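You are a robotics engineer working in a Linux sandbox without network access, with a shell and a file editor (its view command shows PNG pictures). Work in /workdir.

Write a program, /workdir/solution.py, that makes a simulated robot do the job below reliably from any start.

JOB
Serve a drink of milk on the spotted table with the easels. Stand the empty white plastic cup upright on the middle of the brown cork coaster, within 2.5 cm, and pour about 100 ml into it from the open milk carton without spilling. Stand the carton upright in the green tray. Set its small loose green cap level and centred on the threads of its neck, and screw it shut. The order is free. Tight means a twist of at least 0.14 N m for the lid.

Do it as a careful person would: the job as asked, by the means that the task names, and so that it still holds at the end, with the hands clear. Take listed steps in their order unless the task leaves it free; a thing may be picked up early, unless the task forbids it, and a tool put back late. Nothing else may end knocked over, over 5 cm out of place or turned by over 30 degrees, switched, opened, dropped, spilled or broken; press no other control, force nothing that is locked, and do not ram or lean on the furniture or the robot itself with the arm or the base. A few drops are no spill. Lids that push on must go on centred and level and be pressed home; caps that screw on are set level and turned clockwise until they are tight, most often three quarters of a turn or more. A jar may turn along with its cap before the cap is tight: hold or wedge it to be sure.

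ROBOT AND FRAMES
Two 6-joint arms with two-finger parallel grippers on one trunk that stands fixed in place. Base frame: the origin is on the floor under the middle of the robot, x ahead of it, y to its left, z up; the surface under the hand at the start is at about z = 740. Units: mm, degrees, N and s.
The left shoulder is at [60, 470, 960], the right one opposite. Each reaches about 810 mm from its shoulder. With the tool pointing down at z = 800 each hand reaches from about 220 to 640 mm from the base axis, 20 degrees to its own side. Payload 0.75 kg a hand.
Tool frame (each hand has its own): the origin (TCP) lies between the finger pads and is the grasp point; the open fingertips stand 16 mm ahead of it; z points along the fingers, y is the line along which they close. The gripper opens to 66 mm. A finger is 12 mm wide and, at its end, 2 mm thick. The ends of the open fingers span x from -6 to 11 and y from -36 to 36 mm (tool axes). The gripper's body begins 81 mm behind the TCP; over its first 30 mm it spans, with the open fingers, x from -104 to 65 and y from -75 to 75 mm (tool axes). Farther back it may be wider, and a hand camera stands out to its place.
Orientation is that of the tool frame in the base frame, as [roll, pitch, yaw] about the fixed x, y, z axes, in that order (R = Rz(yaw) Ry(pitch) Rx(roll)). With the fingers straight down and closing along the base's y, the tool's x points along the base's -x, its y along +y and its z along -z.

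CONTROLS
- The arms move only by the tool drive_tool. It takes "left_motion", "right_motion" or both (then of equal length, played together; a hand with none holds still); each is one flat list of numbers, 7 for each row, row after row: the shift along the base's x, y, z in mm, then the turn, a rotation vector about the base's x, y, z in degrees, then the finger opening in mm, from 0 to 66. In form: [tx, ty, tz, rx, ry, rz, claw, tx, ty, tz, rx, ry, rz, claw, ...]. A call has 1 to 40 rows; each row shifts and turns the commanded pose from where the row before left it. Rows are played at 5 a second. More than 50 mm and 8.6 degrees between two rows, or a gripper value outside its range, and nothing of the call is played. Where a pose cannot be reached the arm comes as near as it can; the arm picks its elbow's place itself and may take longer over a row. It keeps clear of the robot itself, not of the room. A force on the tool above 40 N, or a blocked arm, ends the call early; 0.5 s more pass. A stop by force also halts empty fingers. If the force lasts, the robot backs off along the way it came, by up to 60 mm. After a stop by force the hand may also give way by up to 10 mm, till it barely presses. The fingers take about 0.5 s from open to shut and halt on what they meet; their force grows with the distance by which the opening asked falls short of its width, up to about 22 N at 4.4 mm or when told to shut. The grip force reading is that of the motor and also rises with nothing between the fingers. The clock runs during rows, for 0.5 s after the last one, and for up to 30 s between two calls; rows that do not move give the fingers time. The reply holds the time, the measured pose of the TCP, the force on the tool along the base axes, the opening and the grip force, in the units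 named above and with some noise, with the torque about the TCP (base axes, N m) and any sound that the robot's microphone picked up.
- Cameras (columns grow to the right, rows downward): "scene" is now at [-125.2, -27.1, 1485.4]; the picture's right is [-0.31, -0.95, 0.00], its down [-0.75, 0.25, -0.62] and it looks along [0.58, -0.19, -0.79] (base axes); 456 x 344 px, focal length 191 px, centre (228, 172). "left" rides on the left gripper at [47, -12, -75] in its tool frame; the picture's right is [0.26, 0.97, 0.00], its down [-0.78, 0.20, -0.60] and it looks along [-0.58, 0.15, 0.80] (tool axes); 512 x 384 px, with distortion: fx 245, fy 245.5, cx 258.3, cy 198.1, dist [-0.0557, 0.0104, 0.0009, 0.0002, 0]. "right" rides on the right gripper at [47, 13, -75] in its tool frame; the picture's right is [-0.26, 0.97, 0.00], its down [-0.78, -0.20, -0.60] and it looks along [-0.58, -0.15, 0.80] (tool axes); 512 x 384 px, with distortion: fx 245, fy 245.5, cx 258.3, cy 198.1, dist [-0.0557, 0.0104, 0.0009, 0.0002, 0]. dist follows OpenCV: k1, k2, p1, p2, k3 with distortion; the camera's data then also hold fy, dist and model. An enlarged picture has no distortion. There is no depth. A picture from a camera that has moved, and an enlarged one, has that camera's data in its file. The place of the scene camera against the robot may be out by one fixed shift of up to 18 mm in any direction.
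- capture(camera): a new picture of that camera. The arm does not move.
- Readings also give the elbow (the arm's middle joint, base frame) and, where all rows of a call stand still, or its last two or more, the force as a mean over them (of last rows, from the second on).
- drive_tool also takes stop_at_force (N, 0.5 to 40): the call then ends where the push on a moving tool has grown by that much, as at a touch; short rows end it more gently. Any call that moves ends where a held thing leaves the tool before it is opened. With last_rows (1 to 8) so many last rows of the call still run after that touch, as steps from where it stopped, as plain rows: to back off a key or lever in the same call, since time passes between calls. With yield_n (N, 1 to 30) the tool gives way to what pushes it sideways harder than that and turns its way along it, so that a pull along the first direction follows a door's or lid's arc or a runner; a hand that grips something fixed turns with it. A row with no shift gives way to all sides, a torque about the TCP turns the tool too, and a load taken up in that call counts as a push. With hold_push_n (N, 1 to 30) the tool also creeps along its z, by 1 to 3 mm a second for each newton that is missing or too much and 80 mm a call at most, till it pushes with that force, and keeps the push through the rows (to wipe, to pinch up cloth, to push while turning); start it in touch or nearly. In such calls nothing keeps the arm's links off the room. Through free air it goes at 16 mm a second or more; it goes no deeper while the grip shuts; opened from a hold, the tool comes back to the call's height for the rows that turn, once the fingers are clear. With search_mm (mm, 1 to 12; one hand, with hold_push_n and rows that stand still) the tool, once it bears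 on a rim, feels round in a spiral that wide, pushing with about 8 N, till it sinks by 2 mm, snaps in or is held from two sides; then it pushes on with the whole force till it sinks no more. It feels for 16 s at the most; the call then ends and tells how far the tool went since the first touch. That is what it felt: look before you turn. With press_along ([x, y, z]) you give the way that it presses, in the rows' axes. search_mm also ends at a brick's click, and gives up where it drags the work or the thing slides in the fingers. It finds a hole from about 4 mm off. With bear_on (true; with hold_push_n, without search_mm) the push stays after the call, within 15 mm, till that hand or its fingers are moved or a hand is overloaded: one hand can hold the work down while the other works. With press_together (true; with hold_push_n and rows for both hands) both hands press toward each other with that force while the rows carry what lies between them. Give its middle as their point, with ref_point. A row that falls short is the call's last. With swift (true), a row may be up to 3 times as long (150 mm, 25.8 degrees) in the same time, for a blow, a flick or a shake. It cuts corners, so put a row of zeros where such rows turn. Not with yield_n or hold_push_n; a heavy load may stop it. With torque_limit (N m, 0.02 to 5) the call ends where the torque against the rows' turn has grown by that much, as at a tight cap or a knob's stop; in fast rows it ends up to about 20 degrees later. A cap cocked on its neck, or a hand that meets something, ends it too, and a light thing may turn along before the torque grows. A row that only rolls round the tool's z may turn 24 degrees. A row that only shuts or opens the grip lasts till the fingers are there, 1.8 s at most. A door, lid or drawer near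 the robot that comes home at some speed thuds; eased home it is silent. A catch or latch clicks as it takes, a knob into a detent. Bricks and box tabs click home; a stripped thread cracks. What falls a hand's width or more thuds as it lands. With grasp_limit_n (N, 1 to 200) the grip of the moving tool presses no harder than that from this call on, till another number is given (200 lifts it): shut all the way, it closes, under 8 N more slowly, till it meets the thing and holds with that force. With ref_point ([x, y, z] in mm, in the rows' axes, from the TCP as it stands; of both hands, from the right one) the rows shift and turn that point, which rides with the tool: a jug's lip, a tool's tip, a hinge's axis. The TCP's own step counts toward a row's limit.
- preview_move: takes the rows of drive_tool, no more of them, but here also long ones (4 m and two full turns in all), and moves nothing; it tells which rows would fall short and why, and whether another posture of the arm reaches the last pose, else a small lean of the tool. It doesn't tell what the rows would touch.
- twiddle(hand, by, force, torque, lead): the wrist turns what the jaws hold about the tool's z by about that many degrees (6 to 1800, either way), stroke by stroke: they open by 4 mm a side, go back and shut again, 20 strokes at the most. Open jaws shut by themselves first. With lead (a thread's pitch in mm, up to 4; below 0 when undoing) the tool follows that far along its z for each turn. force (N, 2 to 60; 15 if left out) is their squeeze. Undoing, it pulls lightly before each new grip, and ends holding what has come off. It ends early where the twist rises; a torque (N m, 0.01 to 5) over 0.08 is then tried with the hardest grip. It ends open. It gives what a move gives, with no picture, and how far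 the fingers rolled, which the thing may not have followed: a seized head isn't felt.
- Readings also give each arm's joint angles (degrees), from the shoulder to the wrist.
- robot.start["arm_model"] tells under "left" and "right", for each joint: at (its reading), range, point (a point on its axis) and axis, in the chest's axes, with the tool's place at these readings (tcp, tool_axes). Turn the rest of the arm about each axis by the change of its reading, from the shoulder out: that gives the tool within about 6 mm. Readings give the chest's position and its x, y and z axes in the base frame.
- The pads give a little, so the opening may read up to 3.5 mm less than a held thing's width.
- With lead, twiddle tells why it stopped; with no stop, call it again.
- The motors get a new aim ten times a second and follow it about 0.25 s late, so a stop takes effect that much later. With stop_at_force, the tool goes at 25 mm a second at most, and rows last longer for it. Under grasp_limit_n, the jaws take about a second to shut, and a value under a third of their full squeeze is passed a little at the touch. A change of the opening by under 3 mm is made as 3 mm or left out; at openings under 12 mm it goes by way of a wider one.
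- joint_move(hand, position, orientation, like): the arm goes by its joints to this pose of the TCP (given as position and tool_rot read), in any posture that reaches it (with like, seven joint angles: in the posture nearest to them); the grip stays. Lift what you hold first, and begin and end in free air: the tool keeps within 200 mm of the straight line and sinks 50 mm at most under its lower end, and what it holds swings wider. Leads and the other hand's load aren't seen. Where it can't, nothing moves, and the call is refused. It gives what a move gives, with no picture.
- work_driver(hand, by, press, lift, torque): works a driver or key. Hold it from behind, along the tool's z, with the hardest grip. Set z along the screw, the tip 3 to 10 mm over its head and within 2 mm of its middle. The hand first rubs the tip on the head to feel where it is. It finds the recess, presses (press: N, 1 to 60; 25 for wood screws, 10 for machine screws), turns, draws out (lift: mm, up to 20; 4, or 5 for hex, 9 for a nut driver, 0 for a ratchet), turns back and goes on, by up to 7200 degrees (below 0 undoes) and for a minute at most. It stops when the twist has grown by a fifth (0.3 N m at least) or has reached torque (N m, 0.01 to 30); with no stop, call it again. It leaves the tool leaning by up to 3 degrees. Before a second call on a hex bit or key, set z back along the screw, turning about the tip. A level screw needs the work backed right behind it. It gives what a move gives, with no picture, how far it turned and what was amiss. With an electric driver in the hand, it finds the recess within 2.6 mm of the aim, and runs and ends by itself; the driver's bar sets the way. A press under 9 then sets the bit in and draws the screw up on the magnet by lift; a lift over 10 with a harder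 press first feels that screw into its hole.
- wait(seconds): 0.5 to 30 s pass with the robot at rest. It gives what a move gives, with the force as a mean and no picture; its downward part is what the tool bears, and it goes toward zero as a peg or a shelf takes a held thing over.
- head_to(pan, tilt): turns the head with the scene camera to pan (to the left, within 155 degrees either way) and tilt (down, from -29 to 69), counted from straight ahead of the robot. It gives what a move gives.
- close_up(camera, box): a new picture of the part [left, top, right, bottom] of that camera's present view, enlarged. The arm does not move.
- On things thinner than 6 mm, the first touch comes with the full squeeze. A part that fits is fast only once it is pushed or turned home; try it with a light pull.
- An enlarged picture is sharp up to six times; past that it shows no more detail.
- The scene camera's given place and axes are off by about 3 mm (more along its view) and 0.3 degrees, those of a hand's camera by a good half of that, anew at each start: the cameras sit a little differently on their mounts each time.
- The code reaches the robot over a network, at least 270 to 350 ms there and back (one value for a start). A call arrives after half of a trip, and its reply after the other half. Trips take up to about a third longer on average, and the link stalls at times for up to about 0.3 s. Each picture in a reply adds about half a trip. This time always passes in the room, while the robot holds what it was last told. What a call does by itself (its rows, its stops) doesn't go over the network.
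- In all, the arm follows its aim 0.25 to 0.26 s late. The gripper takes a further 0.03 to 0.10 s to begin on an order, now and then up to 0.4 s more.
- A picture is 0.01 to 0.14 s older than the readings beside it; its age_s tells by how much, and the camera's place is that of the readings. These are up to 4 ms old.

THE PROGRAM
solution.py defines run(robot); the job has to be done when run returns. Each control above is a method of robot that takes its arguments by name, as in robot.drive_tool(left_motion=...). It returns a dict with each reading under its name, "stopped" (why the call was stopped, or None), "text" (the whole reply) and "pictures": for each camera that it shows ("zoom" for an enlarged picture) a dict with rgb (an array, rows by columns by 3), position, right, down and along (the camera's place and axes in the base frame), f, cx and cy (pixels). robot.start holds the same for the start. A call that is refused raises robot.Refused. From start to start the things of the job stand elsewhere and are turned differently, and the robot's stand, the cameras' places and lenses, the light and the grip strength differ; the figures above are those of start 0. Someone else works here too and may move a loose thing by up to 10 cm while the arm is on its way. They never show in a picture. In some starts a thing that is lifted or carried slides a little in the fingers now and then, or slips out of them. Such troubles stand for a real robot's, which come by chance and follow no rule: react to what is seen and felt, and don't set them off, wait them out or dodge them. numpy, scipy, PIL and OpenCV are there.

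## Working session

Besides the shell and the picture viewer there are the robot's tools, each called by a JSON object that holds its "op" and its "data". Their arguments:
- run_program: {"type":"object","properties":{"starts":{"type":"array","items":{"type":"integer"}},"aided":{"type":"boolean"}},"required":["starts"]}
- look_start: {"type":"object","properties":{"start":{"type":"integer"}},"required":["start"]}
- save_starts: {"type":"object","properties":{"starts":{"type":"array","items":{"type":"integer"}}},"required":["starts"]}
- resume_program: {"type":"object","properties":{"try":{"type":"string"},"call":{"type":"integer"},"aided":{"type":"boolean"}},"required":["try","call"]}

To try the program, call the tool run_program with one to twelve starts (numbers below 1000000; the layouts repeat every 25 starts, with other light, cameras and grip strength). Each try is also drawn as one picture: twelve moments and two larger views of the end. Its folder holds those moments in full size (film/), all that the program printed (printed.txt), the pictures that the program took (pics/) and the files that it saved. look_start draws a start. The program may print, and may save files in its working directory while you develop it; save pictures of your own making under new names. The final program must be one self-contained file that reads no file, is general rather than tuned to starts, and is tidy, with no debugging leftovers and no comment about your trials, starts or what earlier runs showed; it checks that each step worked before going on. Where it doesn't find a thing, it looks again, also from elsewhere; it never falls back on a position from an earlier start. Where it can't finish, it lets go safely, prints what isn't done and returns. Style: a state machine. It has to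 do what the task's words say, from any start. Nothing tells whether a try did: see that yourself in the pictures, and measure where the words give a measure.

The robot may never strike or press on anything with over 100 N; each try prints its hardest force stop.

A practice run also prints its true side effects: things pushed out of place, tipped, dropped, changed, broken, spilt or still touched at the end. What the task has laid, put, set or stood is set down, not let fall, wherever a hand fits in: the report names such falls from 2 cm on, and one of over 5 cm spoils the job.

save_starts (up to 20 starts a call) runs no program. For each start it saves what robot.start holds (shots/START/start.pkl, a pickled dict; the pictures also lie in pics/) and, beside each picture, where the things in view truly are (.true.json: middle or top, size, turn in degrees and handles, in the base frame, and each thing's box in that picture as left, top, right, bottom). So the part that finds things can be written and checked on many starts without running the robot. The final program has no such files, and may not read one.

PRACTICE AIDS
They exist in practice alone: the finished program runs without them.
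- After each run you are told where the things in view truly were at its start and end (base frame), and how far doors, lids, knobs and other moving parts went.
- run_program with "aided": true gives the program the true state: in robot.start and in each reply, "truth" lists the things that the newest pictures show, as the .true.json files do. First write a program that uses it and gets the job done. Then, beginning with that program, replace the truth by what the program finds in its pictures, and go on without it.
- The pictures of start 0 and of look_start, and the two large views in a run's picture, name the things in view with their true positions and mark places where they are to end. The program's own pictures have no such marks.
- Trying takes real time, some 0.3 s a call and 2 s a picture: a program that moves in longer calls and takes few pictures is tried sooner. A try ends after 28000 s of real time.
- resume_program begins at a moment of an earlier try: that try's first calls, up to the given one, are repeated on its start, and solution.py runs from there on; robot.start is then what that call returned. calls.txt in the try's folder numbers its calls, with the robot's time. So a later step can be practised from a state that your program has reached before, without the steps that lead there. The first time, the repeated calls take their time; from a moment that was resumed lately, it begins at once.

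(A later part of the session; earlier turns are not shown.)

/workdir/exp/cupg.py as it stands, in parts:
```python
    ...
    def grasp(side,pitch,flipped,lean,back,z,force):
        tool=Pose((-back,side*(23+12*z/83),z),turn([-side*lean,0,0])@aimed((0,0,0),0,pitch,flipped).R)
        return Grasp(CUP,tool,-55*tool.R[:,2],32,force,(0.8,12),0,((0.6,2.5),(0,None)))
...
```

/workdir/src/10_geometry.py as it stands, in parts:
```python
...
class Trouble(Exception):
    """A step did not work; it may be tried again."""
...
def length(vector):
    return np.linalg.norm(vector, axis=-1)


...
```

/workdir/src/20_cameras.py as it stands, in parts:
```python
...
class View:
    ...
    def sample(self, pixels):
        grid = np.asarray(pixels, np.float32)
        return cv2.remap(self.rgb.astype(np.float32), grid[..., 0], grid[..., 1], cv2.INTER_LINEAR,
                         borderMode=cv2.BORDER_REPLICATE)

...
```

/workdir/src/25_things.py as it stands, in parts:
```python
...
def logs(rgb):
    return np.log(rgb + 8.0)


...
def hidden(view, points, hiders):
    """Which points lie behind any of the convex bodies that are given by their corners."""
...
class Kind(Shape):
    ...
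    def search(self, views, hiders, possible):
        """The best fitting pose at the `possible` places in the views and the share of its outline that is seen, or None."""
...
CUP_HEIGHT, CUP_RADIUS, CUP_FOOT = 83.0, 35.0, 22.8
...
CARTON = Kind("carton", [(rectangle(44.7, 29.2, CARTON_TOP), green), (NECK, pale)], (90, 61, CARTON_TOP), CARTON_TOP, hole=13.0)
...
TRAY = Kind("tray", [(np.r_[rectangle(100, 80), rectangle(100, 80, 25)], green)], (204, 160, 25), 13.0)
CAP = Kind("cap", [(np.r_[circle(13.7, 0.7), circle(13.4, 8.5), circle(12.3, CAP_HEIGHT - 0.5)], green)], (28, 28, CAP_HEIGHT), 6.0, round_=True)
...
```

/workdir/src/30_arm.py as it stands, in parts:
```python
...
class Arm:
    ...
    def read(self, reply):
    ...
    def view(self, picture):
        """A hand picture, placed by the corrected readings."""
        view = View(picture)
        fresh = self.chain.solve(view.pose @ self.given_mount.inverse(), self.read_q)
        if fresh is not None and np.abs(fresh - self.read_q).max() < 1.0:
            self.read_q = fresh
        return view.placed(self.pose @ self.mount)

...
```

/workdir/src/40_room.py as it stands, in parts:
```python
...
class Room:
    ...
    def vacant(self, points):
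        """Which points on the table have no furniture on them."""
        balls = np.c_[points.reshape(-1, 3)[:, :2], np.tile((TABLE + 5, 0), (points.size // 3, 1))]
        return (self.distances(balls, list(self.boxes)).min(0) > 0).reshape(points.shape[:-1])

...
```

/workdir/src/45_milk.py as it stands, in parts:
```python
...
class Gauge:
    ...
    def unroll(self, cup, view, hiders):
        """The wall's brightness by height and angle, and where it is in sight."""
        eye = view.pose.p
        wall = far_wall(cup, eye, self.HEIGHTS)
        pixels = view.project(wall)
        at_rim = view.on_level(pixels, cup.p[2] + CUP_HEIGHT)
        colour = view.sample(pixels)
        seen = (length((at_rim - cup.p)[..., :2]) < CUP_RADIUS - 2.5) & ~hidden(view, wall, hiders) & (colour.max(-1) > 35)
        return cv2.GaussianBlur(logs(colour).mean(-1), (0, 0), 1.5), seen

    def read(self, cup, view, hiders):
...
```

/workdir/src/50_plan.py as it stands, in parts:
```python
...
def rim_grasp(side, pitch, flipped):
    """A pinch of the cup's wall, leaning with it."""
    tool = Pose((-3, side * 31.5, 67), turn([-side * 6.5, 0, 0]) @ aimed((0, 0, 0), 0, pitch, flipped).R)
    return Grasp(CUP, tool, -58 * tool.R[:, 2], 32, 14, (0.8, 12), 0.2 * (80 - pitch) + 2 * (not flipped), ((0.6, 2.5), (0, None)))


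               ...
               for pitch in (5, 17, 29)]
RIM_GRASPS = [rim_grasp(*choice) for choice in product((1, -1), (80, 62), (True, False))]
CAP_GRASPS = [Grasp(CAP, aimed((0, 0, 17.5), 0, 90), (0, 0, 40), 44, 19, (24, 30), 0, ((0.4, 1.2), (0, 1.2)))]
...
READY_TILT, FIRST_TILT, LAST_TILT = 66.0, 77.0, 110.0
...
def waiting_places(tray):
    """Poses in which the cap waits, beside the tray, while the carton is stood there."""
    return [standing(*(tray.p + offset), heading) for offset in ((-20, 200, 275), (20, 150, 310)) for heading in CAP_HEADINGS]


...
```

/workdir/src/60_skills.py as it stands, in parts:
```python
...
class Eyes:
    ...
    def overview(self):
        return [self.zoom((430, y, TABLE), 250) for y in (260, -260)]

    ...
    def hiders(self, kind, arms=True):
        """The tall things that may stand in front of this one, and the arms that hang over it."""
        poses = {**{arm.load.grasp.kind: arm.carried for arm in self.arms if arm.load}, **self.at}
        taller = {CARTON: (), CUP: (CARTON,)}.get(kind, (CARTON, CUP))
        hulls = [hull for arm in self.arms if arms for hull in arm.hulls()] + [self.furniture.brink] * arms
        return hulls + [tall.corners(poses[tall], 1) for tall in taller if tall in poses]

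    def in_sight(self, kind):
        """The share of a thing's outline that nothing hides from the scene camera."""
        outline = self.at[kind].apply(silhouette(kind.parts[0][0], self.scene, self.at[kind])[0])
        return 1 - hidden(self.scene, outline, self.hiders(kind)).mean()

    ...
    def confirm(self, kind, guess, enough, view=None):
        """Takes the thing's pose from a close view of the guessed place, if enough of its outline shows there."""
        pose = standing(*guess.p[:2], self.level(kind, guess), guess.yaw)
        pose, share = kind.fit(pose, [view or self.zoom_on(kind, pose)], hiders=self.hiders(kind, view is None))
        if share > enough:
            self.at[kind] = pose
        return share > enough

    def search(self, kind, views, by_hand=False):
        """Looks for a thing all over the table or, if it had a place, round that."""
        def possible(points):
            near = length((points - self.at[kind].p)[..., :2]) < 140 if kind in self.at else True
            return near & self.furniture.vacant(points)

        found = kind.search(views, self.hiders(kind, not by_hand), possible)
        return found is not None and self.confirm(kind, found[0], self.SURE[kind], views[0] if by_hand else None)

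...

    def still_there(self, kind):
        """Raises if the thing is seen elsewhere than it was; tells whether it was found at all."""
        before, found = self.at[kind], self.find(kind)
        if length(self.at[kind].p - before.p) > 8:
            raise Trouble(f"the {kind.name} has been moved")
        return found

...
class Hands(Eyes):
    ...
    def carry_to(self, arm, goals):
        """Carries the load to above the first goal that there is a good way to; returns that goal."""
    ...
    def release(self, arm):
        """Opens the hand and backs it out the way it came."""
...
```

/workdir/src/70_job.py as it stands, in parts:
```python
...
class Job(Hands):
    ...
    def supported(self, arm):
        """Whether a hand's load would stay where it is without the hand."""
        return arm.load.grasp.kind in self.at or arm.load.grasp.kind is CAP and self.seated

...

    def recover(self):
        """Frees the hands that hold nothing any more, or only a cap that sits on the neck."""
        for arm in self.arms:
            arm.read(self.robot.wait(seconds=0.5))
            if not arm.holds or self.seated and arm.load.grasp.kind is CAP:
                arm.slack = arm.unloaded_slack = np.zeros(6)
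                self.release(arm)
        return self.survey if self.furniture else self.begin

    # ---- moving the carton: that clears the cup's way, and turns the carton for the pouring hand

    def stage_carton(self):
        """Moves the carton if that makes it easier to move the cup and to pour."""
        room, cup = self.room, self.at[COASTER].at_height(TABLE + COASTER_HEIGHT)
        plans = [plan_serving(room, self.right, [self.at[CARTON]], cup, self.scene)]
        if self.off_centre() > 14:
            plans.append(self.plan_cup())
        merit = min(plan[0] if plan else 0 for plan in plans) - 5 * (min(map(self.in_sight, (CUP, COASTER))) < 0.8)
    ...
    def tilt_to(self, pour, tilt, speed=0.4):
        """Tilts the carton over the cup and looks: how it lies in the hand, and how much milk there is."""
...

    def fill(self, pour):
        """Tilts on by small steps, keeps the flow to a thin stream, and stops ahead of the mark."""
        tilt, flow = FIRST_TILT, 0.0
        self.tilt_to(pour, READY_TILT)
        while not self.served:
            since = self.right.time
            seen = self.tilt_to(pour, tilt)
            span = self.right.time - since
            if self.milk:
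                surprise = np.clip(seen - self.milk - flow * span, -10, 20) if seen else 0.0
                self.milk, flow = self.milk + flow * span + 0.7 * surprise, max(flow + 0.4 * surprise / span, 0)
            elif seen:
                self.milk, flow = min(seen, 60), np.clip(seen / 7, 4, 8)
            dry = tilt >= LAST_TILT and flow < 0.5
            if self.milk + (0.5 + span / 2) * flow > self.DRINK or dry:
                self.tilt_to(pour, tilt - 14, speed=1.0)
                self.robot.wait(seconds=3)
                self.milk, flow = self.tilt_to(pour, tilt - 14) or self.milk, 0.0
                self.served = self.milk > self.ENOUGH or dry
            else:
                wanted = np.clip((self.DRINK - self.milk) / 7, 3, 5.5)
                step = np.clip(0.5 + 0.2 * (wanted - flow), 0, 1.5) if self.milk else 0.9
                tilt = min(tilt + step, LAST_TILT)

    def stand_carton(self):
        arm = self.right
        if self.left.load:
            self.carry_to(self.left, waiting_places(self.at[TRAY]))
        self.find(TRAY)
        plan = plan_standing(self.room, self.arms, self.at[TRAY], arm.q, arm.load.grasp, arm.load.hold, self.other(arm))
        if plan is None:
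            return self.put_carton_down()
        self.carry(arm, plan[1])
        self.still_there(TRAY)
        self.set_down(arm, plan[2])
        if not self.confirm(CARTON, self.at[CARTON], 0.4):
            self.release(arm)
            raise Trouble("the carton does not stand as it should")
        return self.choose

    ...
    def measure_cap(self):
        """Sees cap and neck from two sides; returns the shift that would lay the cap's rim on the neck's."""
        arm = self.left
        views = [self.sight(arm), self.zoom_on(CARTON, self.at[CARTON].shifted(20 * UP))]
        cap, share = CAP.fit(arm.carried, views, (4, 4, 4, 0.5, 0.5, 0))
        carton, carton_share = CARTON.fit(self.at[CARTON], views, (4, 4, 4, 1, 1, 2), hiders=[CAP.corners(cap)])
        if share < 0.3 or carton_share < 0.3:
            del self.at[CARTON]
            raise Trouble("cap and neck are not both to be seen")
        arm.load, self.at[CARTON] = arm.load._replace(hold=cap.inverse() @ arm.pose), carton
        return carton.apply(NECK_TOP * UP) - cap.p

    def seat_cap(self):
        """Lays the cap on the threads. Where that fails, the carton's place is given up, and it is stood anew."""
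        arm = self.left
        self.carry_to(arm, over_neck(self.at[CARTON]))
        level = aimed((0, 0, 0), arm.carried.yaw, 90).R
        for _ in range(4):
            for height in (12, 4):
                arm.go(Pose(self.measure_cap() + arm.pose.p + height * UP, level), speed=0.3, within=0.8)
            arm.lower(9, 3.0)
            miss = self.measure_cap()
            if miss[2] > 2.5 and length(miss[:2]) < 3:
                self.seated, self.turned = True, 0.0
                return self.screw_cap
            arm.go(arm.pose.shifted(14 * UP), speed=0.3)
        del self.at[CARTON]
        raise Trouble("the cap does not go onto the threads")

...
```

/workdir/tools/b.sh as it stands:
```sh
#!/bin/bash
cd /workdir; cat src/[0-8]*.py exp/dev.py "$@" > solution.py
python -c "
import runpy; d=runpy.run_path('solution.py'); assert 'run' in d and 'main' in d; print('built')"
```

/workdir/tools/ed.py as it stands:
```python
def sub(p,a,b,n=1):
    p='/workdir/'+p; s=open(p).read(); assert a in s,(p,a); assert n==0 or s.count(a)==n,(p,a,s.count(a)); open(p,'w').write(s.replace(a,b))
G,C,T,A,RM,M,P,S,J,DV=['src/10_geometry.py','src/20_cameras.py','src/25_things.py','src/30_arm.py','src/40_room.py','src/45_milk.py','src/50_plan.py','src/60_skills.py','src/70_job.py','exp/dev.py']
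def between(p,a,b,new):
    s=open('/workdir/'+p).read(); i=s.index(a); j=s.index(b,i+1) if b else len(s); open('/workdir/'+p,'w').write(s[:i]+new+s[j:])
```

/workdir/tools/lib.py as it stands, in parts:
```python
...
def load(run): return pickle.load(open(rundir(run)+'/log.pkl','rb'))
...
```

```bash
cd /workdir; cat > /tmp/e.py <<'EOF'
exec(open('/workdir/tools/ed.py').read())
sub(M,'''        colour = view.sample(pixels)
        seen = (length((at_rim - cup.p)[..., :2]) < CUP_RADIUS - 2.5) & ~hidden(view, wall, hiders) & (colour.max(-1) > 35)
        return cv2.GaussianBlur(logs(colour).mean(-1), (0, 0), 1.5), seen
''','''        light = logs(view.sample(pixels)).mean(-1)
        lit = ndimage.binary_erosion(light > logs(np.percentile(view.rgb, 90) / 3), np.ones((5, 3)), border_value=1)
        seen = (length((at_rim - cup.p)[..., :2]) < CUP_RADIUS - 2.5) & ~hidden(view, wall, hiders) & lit
        return cv2.GaussianBlur(light, (0, 0), 1.5), seen
''')
between(J,'    def fill(self, pour):','    def stand_carton','''    def fill(self, pour):
        """Tilts on by small steps, keeps the flow to a thin stream, stops ahead of the mark, and reads the level at rest."""
        tilt, flow = FIRST_TILT, 0.0
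        self.tilt_to(pour, READY_TILT)
        for _ in range(80):
            since = self.right.time
            seen = self.tilt_to(pour, tilt)
            span = self.right.time - since
            if self.milk:
                surprise = np.clip(seen - self.milk - flow * span, -10, 20) if seen else 0.0
                self.milk, flow = self.milk + flow * span + 0.7 * surprise, max(flow + 0.4 * surprise / span, 0)
            elif seen:
                self.milk, flow = seen, np.clip(seen / 7, 4, 8)
            dry = tilt >= LAST_TILT and flow < 0.5
            if self.milk + (0.5 + span / 2) * flow > self.DRINK or dry:
                self.tilt_to(pour, tilt - 14, speed=1.0)
                self.robot.wait(seconds=3)
                self.milk, flow = self.tilt_to(pour, tilt - 14) or self.tilt_to(pour, tilt - 7) or seen, 0.0
                self.served = self.milk > self.ENOUGH or dry
                if self.served:
                    return
            else:
                wanted = np.clip((self.DRINK - self.milk) / 7, 3, 5.5)
                step = np.clip(0.5 + 0.2 * (wanted - flow), 0, 1.5) if self.milk else 0.9
                tilt = min(tilt + step, LAST_TILT)
        raise Trouble("the cup does not fill")

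''')
sub(J,'''        if not self.confirm(CARTON, self.at[CARTON], 0.4):
''','''        if not self.find(CARTON):
''')
sub(J,'''            del self.at[CARTON]
            raise Trouble("cap and neck''','''            raise Trouble("cap and neck''')
sub(J,'''        del self.at[CARTON]
        raise Trouble("the cap does not go''','''        raise Trouble("the cap does not go''')
sub(J,'''        """Lays the cap on the threads. Where that fails, the carton's place is given up, and it is stood anew."""
        arm = self.left
''','''        """Lays the cap on the threads: it has to come to rest below the neck's rim."""
        arm = self.left
        self.find(CARTON)
''')
between(J,'    def recover(self):','    # ---- moving the carton','''    def recover(self):
        """Frees the hands whose loads are gone or need no hand, and takes a loose cap out of the carton's way."""
        for arm in self.arms[::-1]:
            arm.read(self.robot.wait(seconds=0.5))
            if not arm.holds or self.supported(arm):
                arm.slack = arm.unloaded_slack = np.zeros(6)
                self.release(arm)
            elif arm.load.grasp.kind is CAP:
                self.carry_to(arm, waiting_places(self.at[TRAY]))
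        return self.survey if self.furniture else self.begin

''')
sub(P,"0.2 * (80 - pitch) + 2 * (not flipped)","0.6 * (80 - pitch) + 2 * (not flipped)")
sub(P,"product((1, -1), (80, 62), (True, False))","product((1, -1), (80, 70), (True, False))")
between(S,'    def search(self, kind','    def still_there','''    def search(self, kind, views, by_hand=False, enough=0.0):
        """Looks for a thing all over the table or, if it had a place, round that."""
        def possible(points):
            near = length((points - self.at[kind].p)[..., :2]) < 140 if kind in self.at else True
            return near & self.furniture.vacant(points)

        found = kind.search(views, self.hiders(kind, not by_hand), possible)
        return found is not None and self.confirm(kind, found[0], max(self.SURE[kind], enough), views[0] if by_hand else None)

    def find(self, kind):
        """Looks for a thing where it was, then elsewhere. One whose place is hidden has stayed, unless it shows plainly."""
        if kind not in self.at:
            return self.search(kind, self.overview())
        sight = self.in_sight(kind)
        if sight > 0.3 and self.confirm(kind, self.at[kind], (self.SURE[kind] + 0.12) * min(sight / 0.8, 1)):
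            return True
        return self.search(kind, self.overview(), enough=0.55 * (sight < 0.45)) or sight < 0.45

''')
EOF
python /tmp/e.py && tools/b.sh; cat src/10_geometry.py src/20_cameras.py src/40_room.py
```

```text
built
"""Serves a drink of milk: cup onto the coaster, 100 ml poured, carton into the tray, cap screwed on.

Units are mm, degrees and s. All places are kept in one table frame, which is tied to the
spots of the tablecloth: every picture that shows spots gives its camera's true pose, and
so corrects the arms' readings.
"""
import copy
from collections import Counter, namedtuple
from itertools import islice, product

import cv2
import numpy as np
from scipy import ndimage
from scipy.optimize import least_squares
from scipy.spatial.transform import Rotation

TABLE, PLATFORM = 740.0, 833.0
UP = np.array([0.0, 0.0, 1.0])


class Trouble(Exception):
    """A step did not work; it may be tried again."""


class Stopped(Trouble):
    """The robot ended a move early."""


# ---------------------------------------------------------------- geometry

def turn(vector):
    return Rotation.from_rotvec(np.radians(vector)).as_matrix()


def turn_of(matrix):
    return np.degrees(Rotation.from_matrix(matrix).as_rotvec())


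def about_z(angle):
    c, s = np.cos(np.radians(angle)), np.sin(np.radians(angle))
    return np.array([[c, -s, 0.0], [s, c, 0.0], [0.0, 0.0, 1.0]])


def about_y(angle):
    c, s = np.cos(np.radians(angle)), np.sin(np.radians(angle))
    return np.array([[c, 0.0, s], [0.0, 1.0, 0.0], [-s, 0.0, c]])


def wrap(angle, period=360.0):
    return (angle + period / 2) % period - period / 2


def length(vector):
    return np.linalg.norm(vector, axis=-1)


def unit(vector):
    return vector / length(vector)[..., None]


def heading_of(vector):
    return np.degrees(np.arctan2(vector[1], vector[0]))


def circle(radius, z=0.0, count=48):
    angles = np.arange(count) * 2 * np.pi / count
    return np.c_[radius * np.cos(angles), radius * np.sin(angles), np.full(count, z)]


def rectangle(half_x, half_y, z=0.0):
    return np.array([[half_x, half_y, z], [-half_x, half_y, z], [-half_x, -half_y, z], [half_x, -half_y, z]])


class Pose:
    """A place and an orientation; `a @ b` chains poses, `a.apply(x)` maps points."""

    def __init__(self, p=(0.0, 0.0, 0.0), R=np.eye(3)):
        self.p, self.R = np.array(p, float), np.array(R, float)

    def __matmul__(self, other):
        return Pose(self.apply(other.p), self.R @ other.R)

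    def apply(self, points):
        return np.asarray(points, float) @ self.R.T + self.p

    def local(self, points):
        return (np.asarray(points, float) - self.p) @ self.R

    def inverse(self):
        return Pose(-self.p @ self.R, self.R.T)

    def shifted(self, shift):
        return Pose(self.p + shift, self.R)

    def turned(self, vector):
        return Pose(self.p, turn(vector) @ self.R)

    def towards(self, other, part):
        return Pose(self.p + part * (other.p - self.p), turn(part * turn_of(other.R @ self.R.T)) @ self.R)

    def gap(self, other):
        """Shift and turn that lead to the other pose."""
        return np.r_[other.p - self.p, turn_of(other.R @ self.R.T)]

    def at_height(self, z):
        return Pose((*self.p[:2], z), self.R)

    @property
    def yaw(self):
        return heading_of(self.R[:, 0])

    @property
    def tilt(self):
        return np.degrees(np.arccos(np.clip(self.R[2, 2], -1, 1)))


def standing(x, y, z, yaw=0.0):
    return Pose((x, y, z), about_z(yaw))


def aimed(point, heading, pitch, flipped=False):
    """Tool pose pointing along `heading`, `pitch` below the level; flipped has the camera on top."""
    return Pose(point, about_z(heading) @ about_y(90 + pitch) @ about_z(180 * flipped))


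# ---------------------------------------------------------------- cameras and the cloth

class View:
    """A picture with its camera model."""

    def __init__(self, picture):
        self.rgb = np.ascontiguousarray(picture["rgb"], np.uint8)
        u, _, v = np.linalg.svd(np.array([picture["right"], picture["down"], picture["along"]], float).T)
        self.pose = Pose(picture["position"], u @ v)
        self.focal = np.array([picture["f"], picture.get("fy", picture["f"])], float)
        self.centre = np.array([picture["cx"], picture["cy"]], float) - 0.5
        self.dist = np.array(picture["dist"], float) if "dist" in picture else None
        self.size = np.array(self.rgb.shape[1::-1])

    def placed(self, pose):
        view = copy.copy(self)
        view.pose = pose
        return view

    def project(self, points):
        d = self.pose.local(points)
        depth = np.maximum(d[..., 2], 1e-3)
        x, y = d[..., 0] / depth, d[..., 1] / depth
        if self.dist is not None:
            k1, k2, p1, p2, k3 = self.dist
            r2 = np.minimum(x * x + y * y, 3.0)
            gain = 1 + r2 * (k1 + r2 * (k2 + r2 * k3))
            skew_x, skew_y = np.clip(x, -2, 2), np.clip(y, -2, 2)
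            x, y = (x * gain + 2 * p1 * skew_x * skew_y + p2 * (r2 + 2 * skew_x ** 2),
                    y * gain + 2 * p2 * skew_x * skew_y + p1 * (r2 + 2 * skew_y ** 2))
        return np.clip(np.stack([x, y], -1) * self.focal + self.centre, -2e4, 2e4)

    def rays(self, pixels):
        flat = (np.asarray(pixels, float) - self.centre) / self.focal
        if self.dist is not None:
            flat = cv2.undistortPoints(flat.reshape(-1, 1, 2), np.eye(3), self.dist).reshape(flat.shape)
        return unit(np.concatenate([flat, np.ones(flat.shape[:-1] + (1,))], -1) @ self.pose.R.T)

    def on_level(self, pixels, z):
        rays = self.rays(pixels)
        return self.pose.p + rays * ((z - self.pose.p[2]) / rays[..., 2])[..., None]

    def shows(self, pixels, margin=1):
        return np.all((pixels >= margin) & (pixels <= self.size - 1 - margin), -1)

    def box(self, point, radius):
        """The part of the picture, in its own shape, that holds a ball round the point."""
        depth = max(self.pose.local(point)[2], radius)
        half = self.size / 2 * np.clip(2 * radius * self.focal[0] / depth / self.size[1], 1 / 6, 1)
        middle = np.clip(self.project(point), half, self.size - half)
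        return [int(round(x)) for x in (*(middle - half), *(middle + half))]

    def sample(self, pixels):
        grid = np.asarray(pixels, np.float32)
        return cv2.remap(self.rgb.astype(np.float32), grid[..., 0], grid[..., 1], cv2.INTER_LINEAR,
                         borderMode=cv2.BORDER_REPLICATE)

    def from_above(self, low, high, z, step):
        """The level z as a map: colours, the points they belong to, and where the picture covers it."""
        x, y = np.meshgrid(np.arange(low[0], high[0], step), np.arange(low[1], high[1], step), indexing="ij")
        points = np.stack([x, y, np.full(x.shape, float(z))], -1)
        pixels = self.project(points)
        return self.sample(pixels), points, self.shows(pixels)


def disc(radius):
    return cv2.getStructuringElement(cv2.MORPH_ELLIPSE, (2 * radius + 1, 2 * radius + 1))


class Cloth:
    """The tablecloth's lattice of spots. The spots' differing shades tell one from the other."""

    CELL = 43.7 * np.array([[0.0, 1.0], [0.6, 0.5]])
    INDEX = np.linalg.inv(CELL)

    def __init__(self):
        self.origin = None
        self.known = []

    @staticmethod
    def spots(view):
        """Rays to the spots in a picture."""
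        step = 1.25
        colour, points, covered = view.from_above((100, -800), (900, 800), TABLE, step)
        colour = cv2.GaussianBlur(colour, (0, 0), 0.8)
        red = colour[..., 0]
        dark = 1 - red / np.maximum(cv2.morphologyEx(red, cv2.MORPH_CLOSE, disc(7)), 1)
        _, _, stats, centres = cv2.connectedComponentsWithStats(((dark > 0.15) & covered).astype(np.uint8))
        rows, cols = np.mgrid[-9:10, -9:10]
        radius = np.hypot(rows, cols)
        ring, core = (radius > 6.5) & (radius < 9), radius < 6.5
        found = []
        for stat, centre in zip(stats[1:], centres[1:]):
            col, row = np.round(centre).astype(int)
            patch = np.s_[row - 9:row + 10, col - 9:col + 10]
            if not 12 < stat[4] < 130 or max(stat[2:4]) > 17 or min(row, col) < 9:
                continue
            if covered[patch].shape != ring.shape or not covered[patch][ring].all():
                continue
            around = colour[patch][ring]
            r, g, b = around.mean(0)
            if around[:, 0].min() < 0.72 * r or r < 55 or b < 0.6 * r or g > 1.1 * r:
                continue
            depth = dark[patch] * core
            weight = np.maximum(depth - 0.4 * depth.max(), 0)
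            found.append(points[row, col] + step * np.array([(weight * rows).sum(), (weight * cols).sum(), 0]) / weight.sum())
        return unit(np.reshape(found, (-1, 3)) - view.pose.p)

    @classmethod
    def nearest(cls, points):
        """Indices of the lattice nodes nearest to points."""
        corners = np.floor(points @ cls.INDEX)[:, None] + np.array([[0, 0], [0, 1], [1, 0], [1, 1]])
        best = np.argmin(length(corners @ cls.CELL - points[:, None]), 1)
        return corners[np.arange(len(points)), best]

    @classmethod
    def fit(cls, rays, height, doubt):
        """Turn, place (up to a lattice step) and height of a camera, and how well they are known."""
        def ground(x):
            d = rays @ turn(x[3:]).T
            return x[:2] - d[:, :2] / d[:, 2:] * x[2]

        angles = np.linspace(-doubt, doubt, 2 * int(max(doubt, 2.5) + 0.5) + 1)
        turns = np.stack(np.meshgrid(angles, angles, angles), -1).reshape(-1, 3)
        d = np.einsum("nij,kj->nki", turn(turns), rays)
        phase = -d[..., :2] / d[..., 2:] @ (2 * np.pi * np.c_[cls.INDEX, cls.INDEX.sum(1)])
        guesses = []
        for h in height + height * np.linspace(-0.036, 0.036, 7):
            waves = np.exp(1j * (phase * h).astype(np.float32)).sum(1)
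            strength = np.abs(waves).sum(1)
            for i in np.argsort(-strength)[:2]:
                guesses.append((strength[i], np.r_[-np.angle(waves[i, :2]) / (2 * np.pi) @ cls.CELL, h, turns[i]]))
        best = None
        for _, x in sorted(guesses, key=lambda guess: -guess[0])[:4]:
            for scale in (3.0, 1.5, 0.7, 0.4):
                nodes = cls.nearest(ground(x))
                result = least_squares(lambda x: (ground(x) - nodes @ cls.CELL).ravel(), x,
                                       loss="cauchy", f_scale=scale, max_nfev=15)
                x = result.x
            miss = length(result.fun.reshape(-1, 2))
            score = np.exp(-miss ** 2 / 2).sum()
            if best is None or score > best[0]:
                spread = 0.2 * np.linalg.inv(result.jac.T @ result.jac + 1e-6 * np.eye(6))
                best = score, x, spread, np.sum(miss < 1.2)
        return best[1:]

    def shades(self, view):
        """Brightness of each spot against the cloth round it; nan where it is hidden."""
        nodes = self.origin + np.mgrid[-35:20, 0:36].reshape(2, -1).T @ self.CELL
        pixels = view.project(np.c_[nodes, np.full(len(nodes), TABLE)][:, None] + np.r_[[[0, 0, 0]], circle(10, 0, 8)])
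        red = view.sample(pixels)[..., 0]
        around = red[:, 1:].mean(1)
        plain = view.shows(pixels).all(1) & (red[:, 1:].min(1) > 0.8 * around) & (around > 70)
        return np.where(plain, red[:, 0] / np.maximum(around, 1), np.nan)

    def likeness(self, views, camera):
        total = 0.0
        for seen in (self.shades(view.placed(camera)) for view in views):
            for known in self.known:
                both = np.isfinite(seen + known)
                if both.sum() > 10:
                    total += np.corrcoef(seen[both], known[both])[0, 1] * both.sum() / 10
        return total

    def locate(self, views, doubt, reach):
        """True pose and covariance of the camera that took the views, or None if the spots don't tell.

        The views' own pose may be out by `doubt` degrees and by `reach` mm. The first camera fixes the frame.
        """
        guess = views[0].pose
        rays = np.concatenate([self.spots(view) for view in views])
        if len(rays) < 10:
            return None
        x, spread, agreeing = self.fit(rays, guess.p[2] - TABLE, doubt)
        if agreeing < max(10, 0.35 * len(rays)) or length(x[3:]) > 2 * doubt + 1:
            return None
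        R = turn(x[3:]) @ guess.R
        if self.origin is None:
            self.origin = guess.p[:2] - x[:2]
            self.known = [self.shades(view.placed(Pose((*guess.p[:2], TABLE + x[2]), R))) for view in views]
        steps = self.nearest((guess.p[:2] - self.origin - x[:2])[None]) + np.mgrid[-2:3, -2:3].reshape(2, -1).T
        cameras = [Pose((*place, TABLE + x[2]), R) for place in self.origin + x[:2] + steps @ self.CELL
                   if length(place - guess.p[:2]) < reach]
        if len(cameras) > 1:
            scores = [self.likeness(views, camera) - (2 * length((camera.p - guess.p)[:2]) / reach) ** 2 / 2 for camera in cameras]
            second, best = np.argsort(scores)[-2:]
            cameras = [cameras[best]] if scores[best] - scores[second] > 1.5 else []
        return (cameras[0], spread) if cameras else None


# ---------------------------------------------------------------- the room

AMPLE, GOOD, FAIR, LEAST = 25.0, 14.0, 9.0, 2.0


class Room:
    """What the arms must keep clear of, as boxes with rounded upright edges; from `edge` on there is surely table."""

    def __init__(self):
        self.edge, self.brink = np.inf, None
        self.boxes = {"table": (Pose((600, 0, TABLE - 200)), (900, 2000, 200), 0)}

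    def put_robot(self, front):
        """The robot's own body. Its platform hides the table's near edge from the scene camera, as far as the `brink`."""
        self.boxes["platform"] = (Pose((front - 300, 0, PLATFORM - 200)), (301, 700, 201), 0)
        self.boxes["head"] = (Pose((front - 335, 0, 1480)), (130, 130, 130), 130)
        self.brink = rectangle(40, 700, PLATFORM) + (front - 38, 0, 0)

    def put(self, kind, pose):
        self.edge = min(self.edge, kind.corners(pose)[:, 0].min())
        if kind is TRAY:
            for x, y in ((1, 0), (-1, 0), (0, 1), (0, -1)):
                self.boxes[f"tray {x} {y}"] = (pose @ Pose((98 * x, 78 * y, 12.5)), (2 if x else 100, 2 if y else 80, 12.5), 0)
        else:
            self.boxes[kind.name] = (pose @ Pose((0, 0, kind.half[2])), kind.half, kind.half[0] * kind.round)
        if kind is CARTON:
            self.boxes["neck"] = (pose @ Pose((0, 0, CARTON_TOP)), (12, 12, NECK_TOP - CARTON_TOP), 12)

    def changed(self, kind, pose=None):
        """A copy of the room with one thing elsewhere, or gone."""
        room = copy.copy(self)
        room.boxes = {name: box for name, box in self.boxes.items() if name not in (kind.name, "neck" * (kind is CARTON))}
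        if pose is not None:
            room.put(kind, pose)
        return room

    def put_easel(self, number, front, low, high):
        """A ledge with the frame behind it, a board that leans back from it, and a picture on the board."""
        middle, half = (low + high) / 2, (high - low) / 2
        board = Pose((front + 13, middle, TABLE + 25), about_y(34))
        self.boxes[f"frame {number}"] = (Pose((front + 170, middle, TABLE + 25)), (168, half, 28), 0)
        self.boxes[f"board {number}"] = (board @ Pose((25, 0, 190)), (25, half, 190), 0)
        self.boxes[f"picture {number}"] = (board @ Pose((0, np.sign(middle) * 85, 225)), (19, half, 225), 0)

    def distances(self, balls, names):
        """How far each ball is from each of the named boxes."""
        poses, halves, rounds = zip(*(self.boxes[name] for name in names))
        rounds = np.array(rounds, float)[:, None]
        local = np.einsum("bnj,bji->bni", balls[:, :3] - np.array([pose.p for pose in poses])[:, None],
                          np.array([pose.R for pose in poses]))
        out = np.abs(local) - np.array(halves, float)[:, None]
        flat = out[..., :2] + rounds[..., None]
        out = np.stack([length(np.maximum(flat, 0)) + np.minimum(flat.max(-1), 0) - rounds, out[..., 2]], -1)
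        return length(np.maximum(out, 0)) + np.minimum(out.max(-1), 0) - balls[:, 3]

    def vacant(self, points):
        """Which points on the table have no furniture on them."""
        balls = np.c_[points.reshape(-1, 3)[:, :2], np.tile((TABLE + 5, 0), (points.size // 3, 1))]
        return (self.distances(balls, list(self.boxes)).min(0) > 0).reshape(points.shape[:-1])

    def floor_gap(self, points):
        """How far points just above the table are from all that stands on it, and from its edge."""
        names = [name for name in self.boxes if name != "table"]
        return min(self.distances(np.c_[points, np.zeros(len(points))], names).min(), points[:, 0].min() - self.edge + GOOD + 20)

    def gaps(self, arm, path, opening=66.0, load=None, near=(), other=None):
        """Least distance, at each posture of a path, to the boxes and to the `other` arm's balls.

        The fingers and the load may come `near` the named boxes.
        """
        names = list(self.boxes)
        balls = np.array([arm.balls(q, opening) for q in path])
        exempt = np.arange(balls.shape[1]) < 2 * len(arm.FINGER)
        if load is not None:
            carried = np.array([np.c_[arm.tool(q).apply(load), np.zeros(len(load))] for q in path])
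            balls, exempt = np.concatenate([balls, carried], 1), np.r_[exempt, [True] * len(load)]
        gaps = self.distances(balls.reshape(-1, 4), names).reshape(len(names), len(path), -1)
        least = np.where((np.isin(names, near)[:, None] & exempt)[:, None], np.inf, gaps).min((0, 2))
        if other is not None:
            ours = balls[:, :, None]
            least = np.minimum(least, (length(ours[..., :3] - other[:, :3]) - ours[..., 3] - other[:, 3]).min((1, 2)) - 10)
        return least

    def merit(self, arm, path, *args, had=np.inf, **options):
        """How much room a path leaves, to things and to the arm's limits, in mm. Its start needs no more than it `had`."""
        if path is None:
            return -np.inf
        gaps = self.gaps(arm, path, *args, **options)
        return min(gaps[int(gaps[0] > had - 6):].min(), 2 * arm.ease(path), AMPLE)

    def route(self, arm, goal, other, margin=30.0):
        """Postures, joined by straight joint moves, that take an empty hand to the goal posture; or None.

        Two trees grow from the ends towards random postures and each other. Near the ends, less room is asked.
        """
        ends = np.array([arm.q, goal])
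        room_at_ends = self.gaps(arm, ends, arm.claw, other=other) - 2
        tools = np.array([arm.tool(q).p for q in ends])

        def reach(start, end):
            """The part of a straight move that is free."""
            path = np.linspace(start, end, int(np.abs(end - start).max() / 2.5) + 2)
            away = length(np.array([arm.tool(q).p for q in path])[:, None] - tools)
            need = np.minimum(margin, (room_at_ends + 0.12 * away).min(1))
            blocked = np.r_[False, self.gaps(arm, path[1:], arm.claw, other=other) < need[1:], True]
            return path[np.argmax(blocked) - 1], not blocked[:-1].any()

        def grow(tree, target):
            branch = min(tree, key=lambda branch: length((branch[-1] - target) * (3, 3, 2, 1, 1, 0.5)))
            end, arrived = reach(branch[-1], target)
            tree.append(branch + [end])
            return arrived

        random = np.random.default_rng(0)
        low = np.maximum(ends.min(0) - (20, 40, 40, 20, 20, 20), arm.chain.low + arm.MARGIN)
        high = np.minimum(ends.max(0) + (20, 5, 10, 20, 20, 20), arm.chain.high - 5)
        trees = [[[q]] for q in ends]
        for attempt in range(500):
            ours, theirs = trees[attempt % 2], trees[1 - attempt % 2]
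            if attempt:
                grow(ours, ours[0][0] + random.uniform(0.2, 1) * (random.uniform(low, high) - ours[0][0]))
            if grow(theirs, ours[-1][-1]):
                break
        else:
            return None
        stops, route = trees[0][-1] + trees[1][-1][-2::-1], [ends[0]]
        while len(stops) > 1:
            stops = stops[next((i for i in range(len(stops) - 1, 1, -1) if reach(stops[0], stops[i])[1]), 1):]
            route.append(stops[0])
        for part, joints, i in product((1, 0.5, 0.5, 0.3), ([2], [1], [0], [3, 4, 5]), range(1, len(route) - 1)):
            tighter = route[i].copy()
            tighter[joints] += part * ((route[i - 1] + route[i + 1]) / 2 - route[i])[joints]
            if reach(route[i - 1], tighter)[1] and reach(tighter, route[i + 1])[1]:
                route[i] = tighter
        return route[1:]


def surface(kind):
    """Points that stand for a carried thing."""
    half_x, half_y, half_z = kind.half
    if kind.round:
        return np.r_[circle(half_x, 2 * half_z, 12), circle(0.7 * half_x, 0, 8)]
    ring = np.r_[rectangle(half_x, half_y), rectangle(half_x / 3, half_y), [[half_x, 0, 0], [-half_x, 0, 0]]]
    return np.concatenate([ring + z * UP for z in np.linspace(0, 2 * half_z, 8)])
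```

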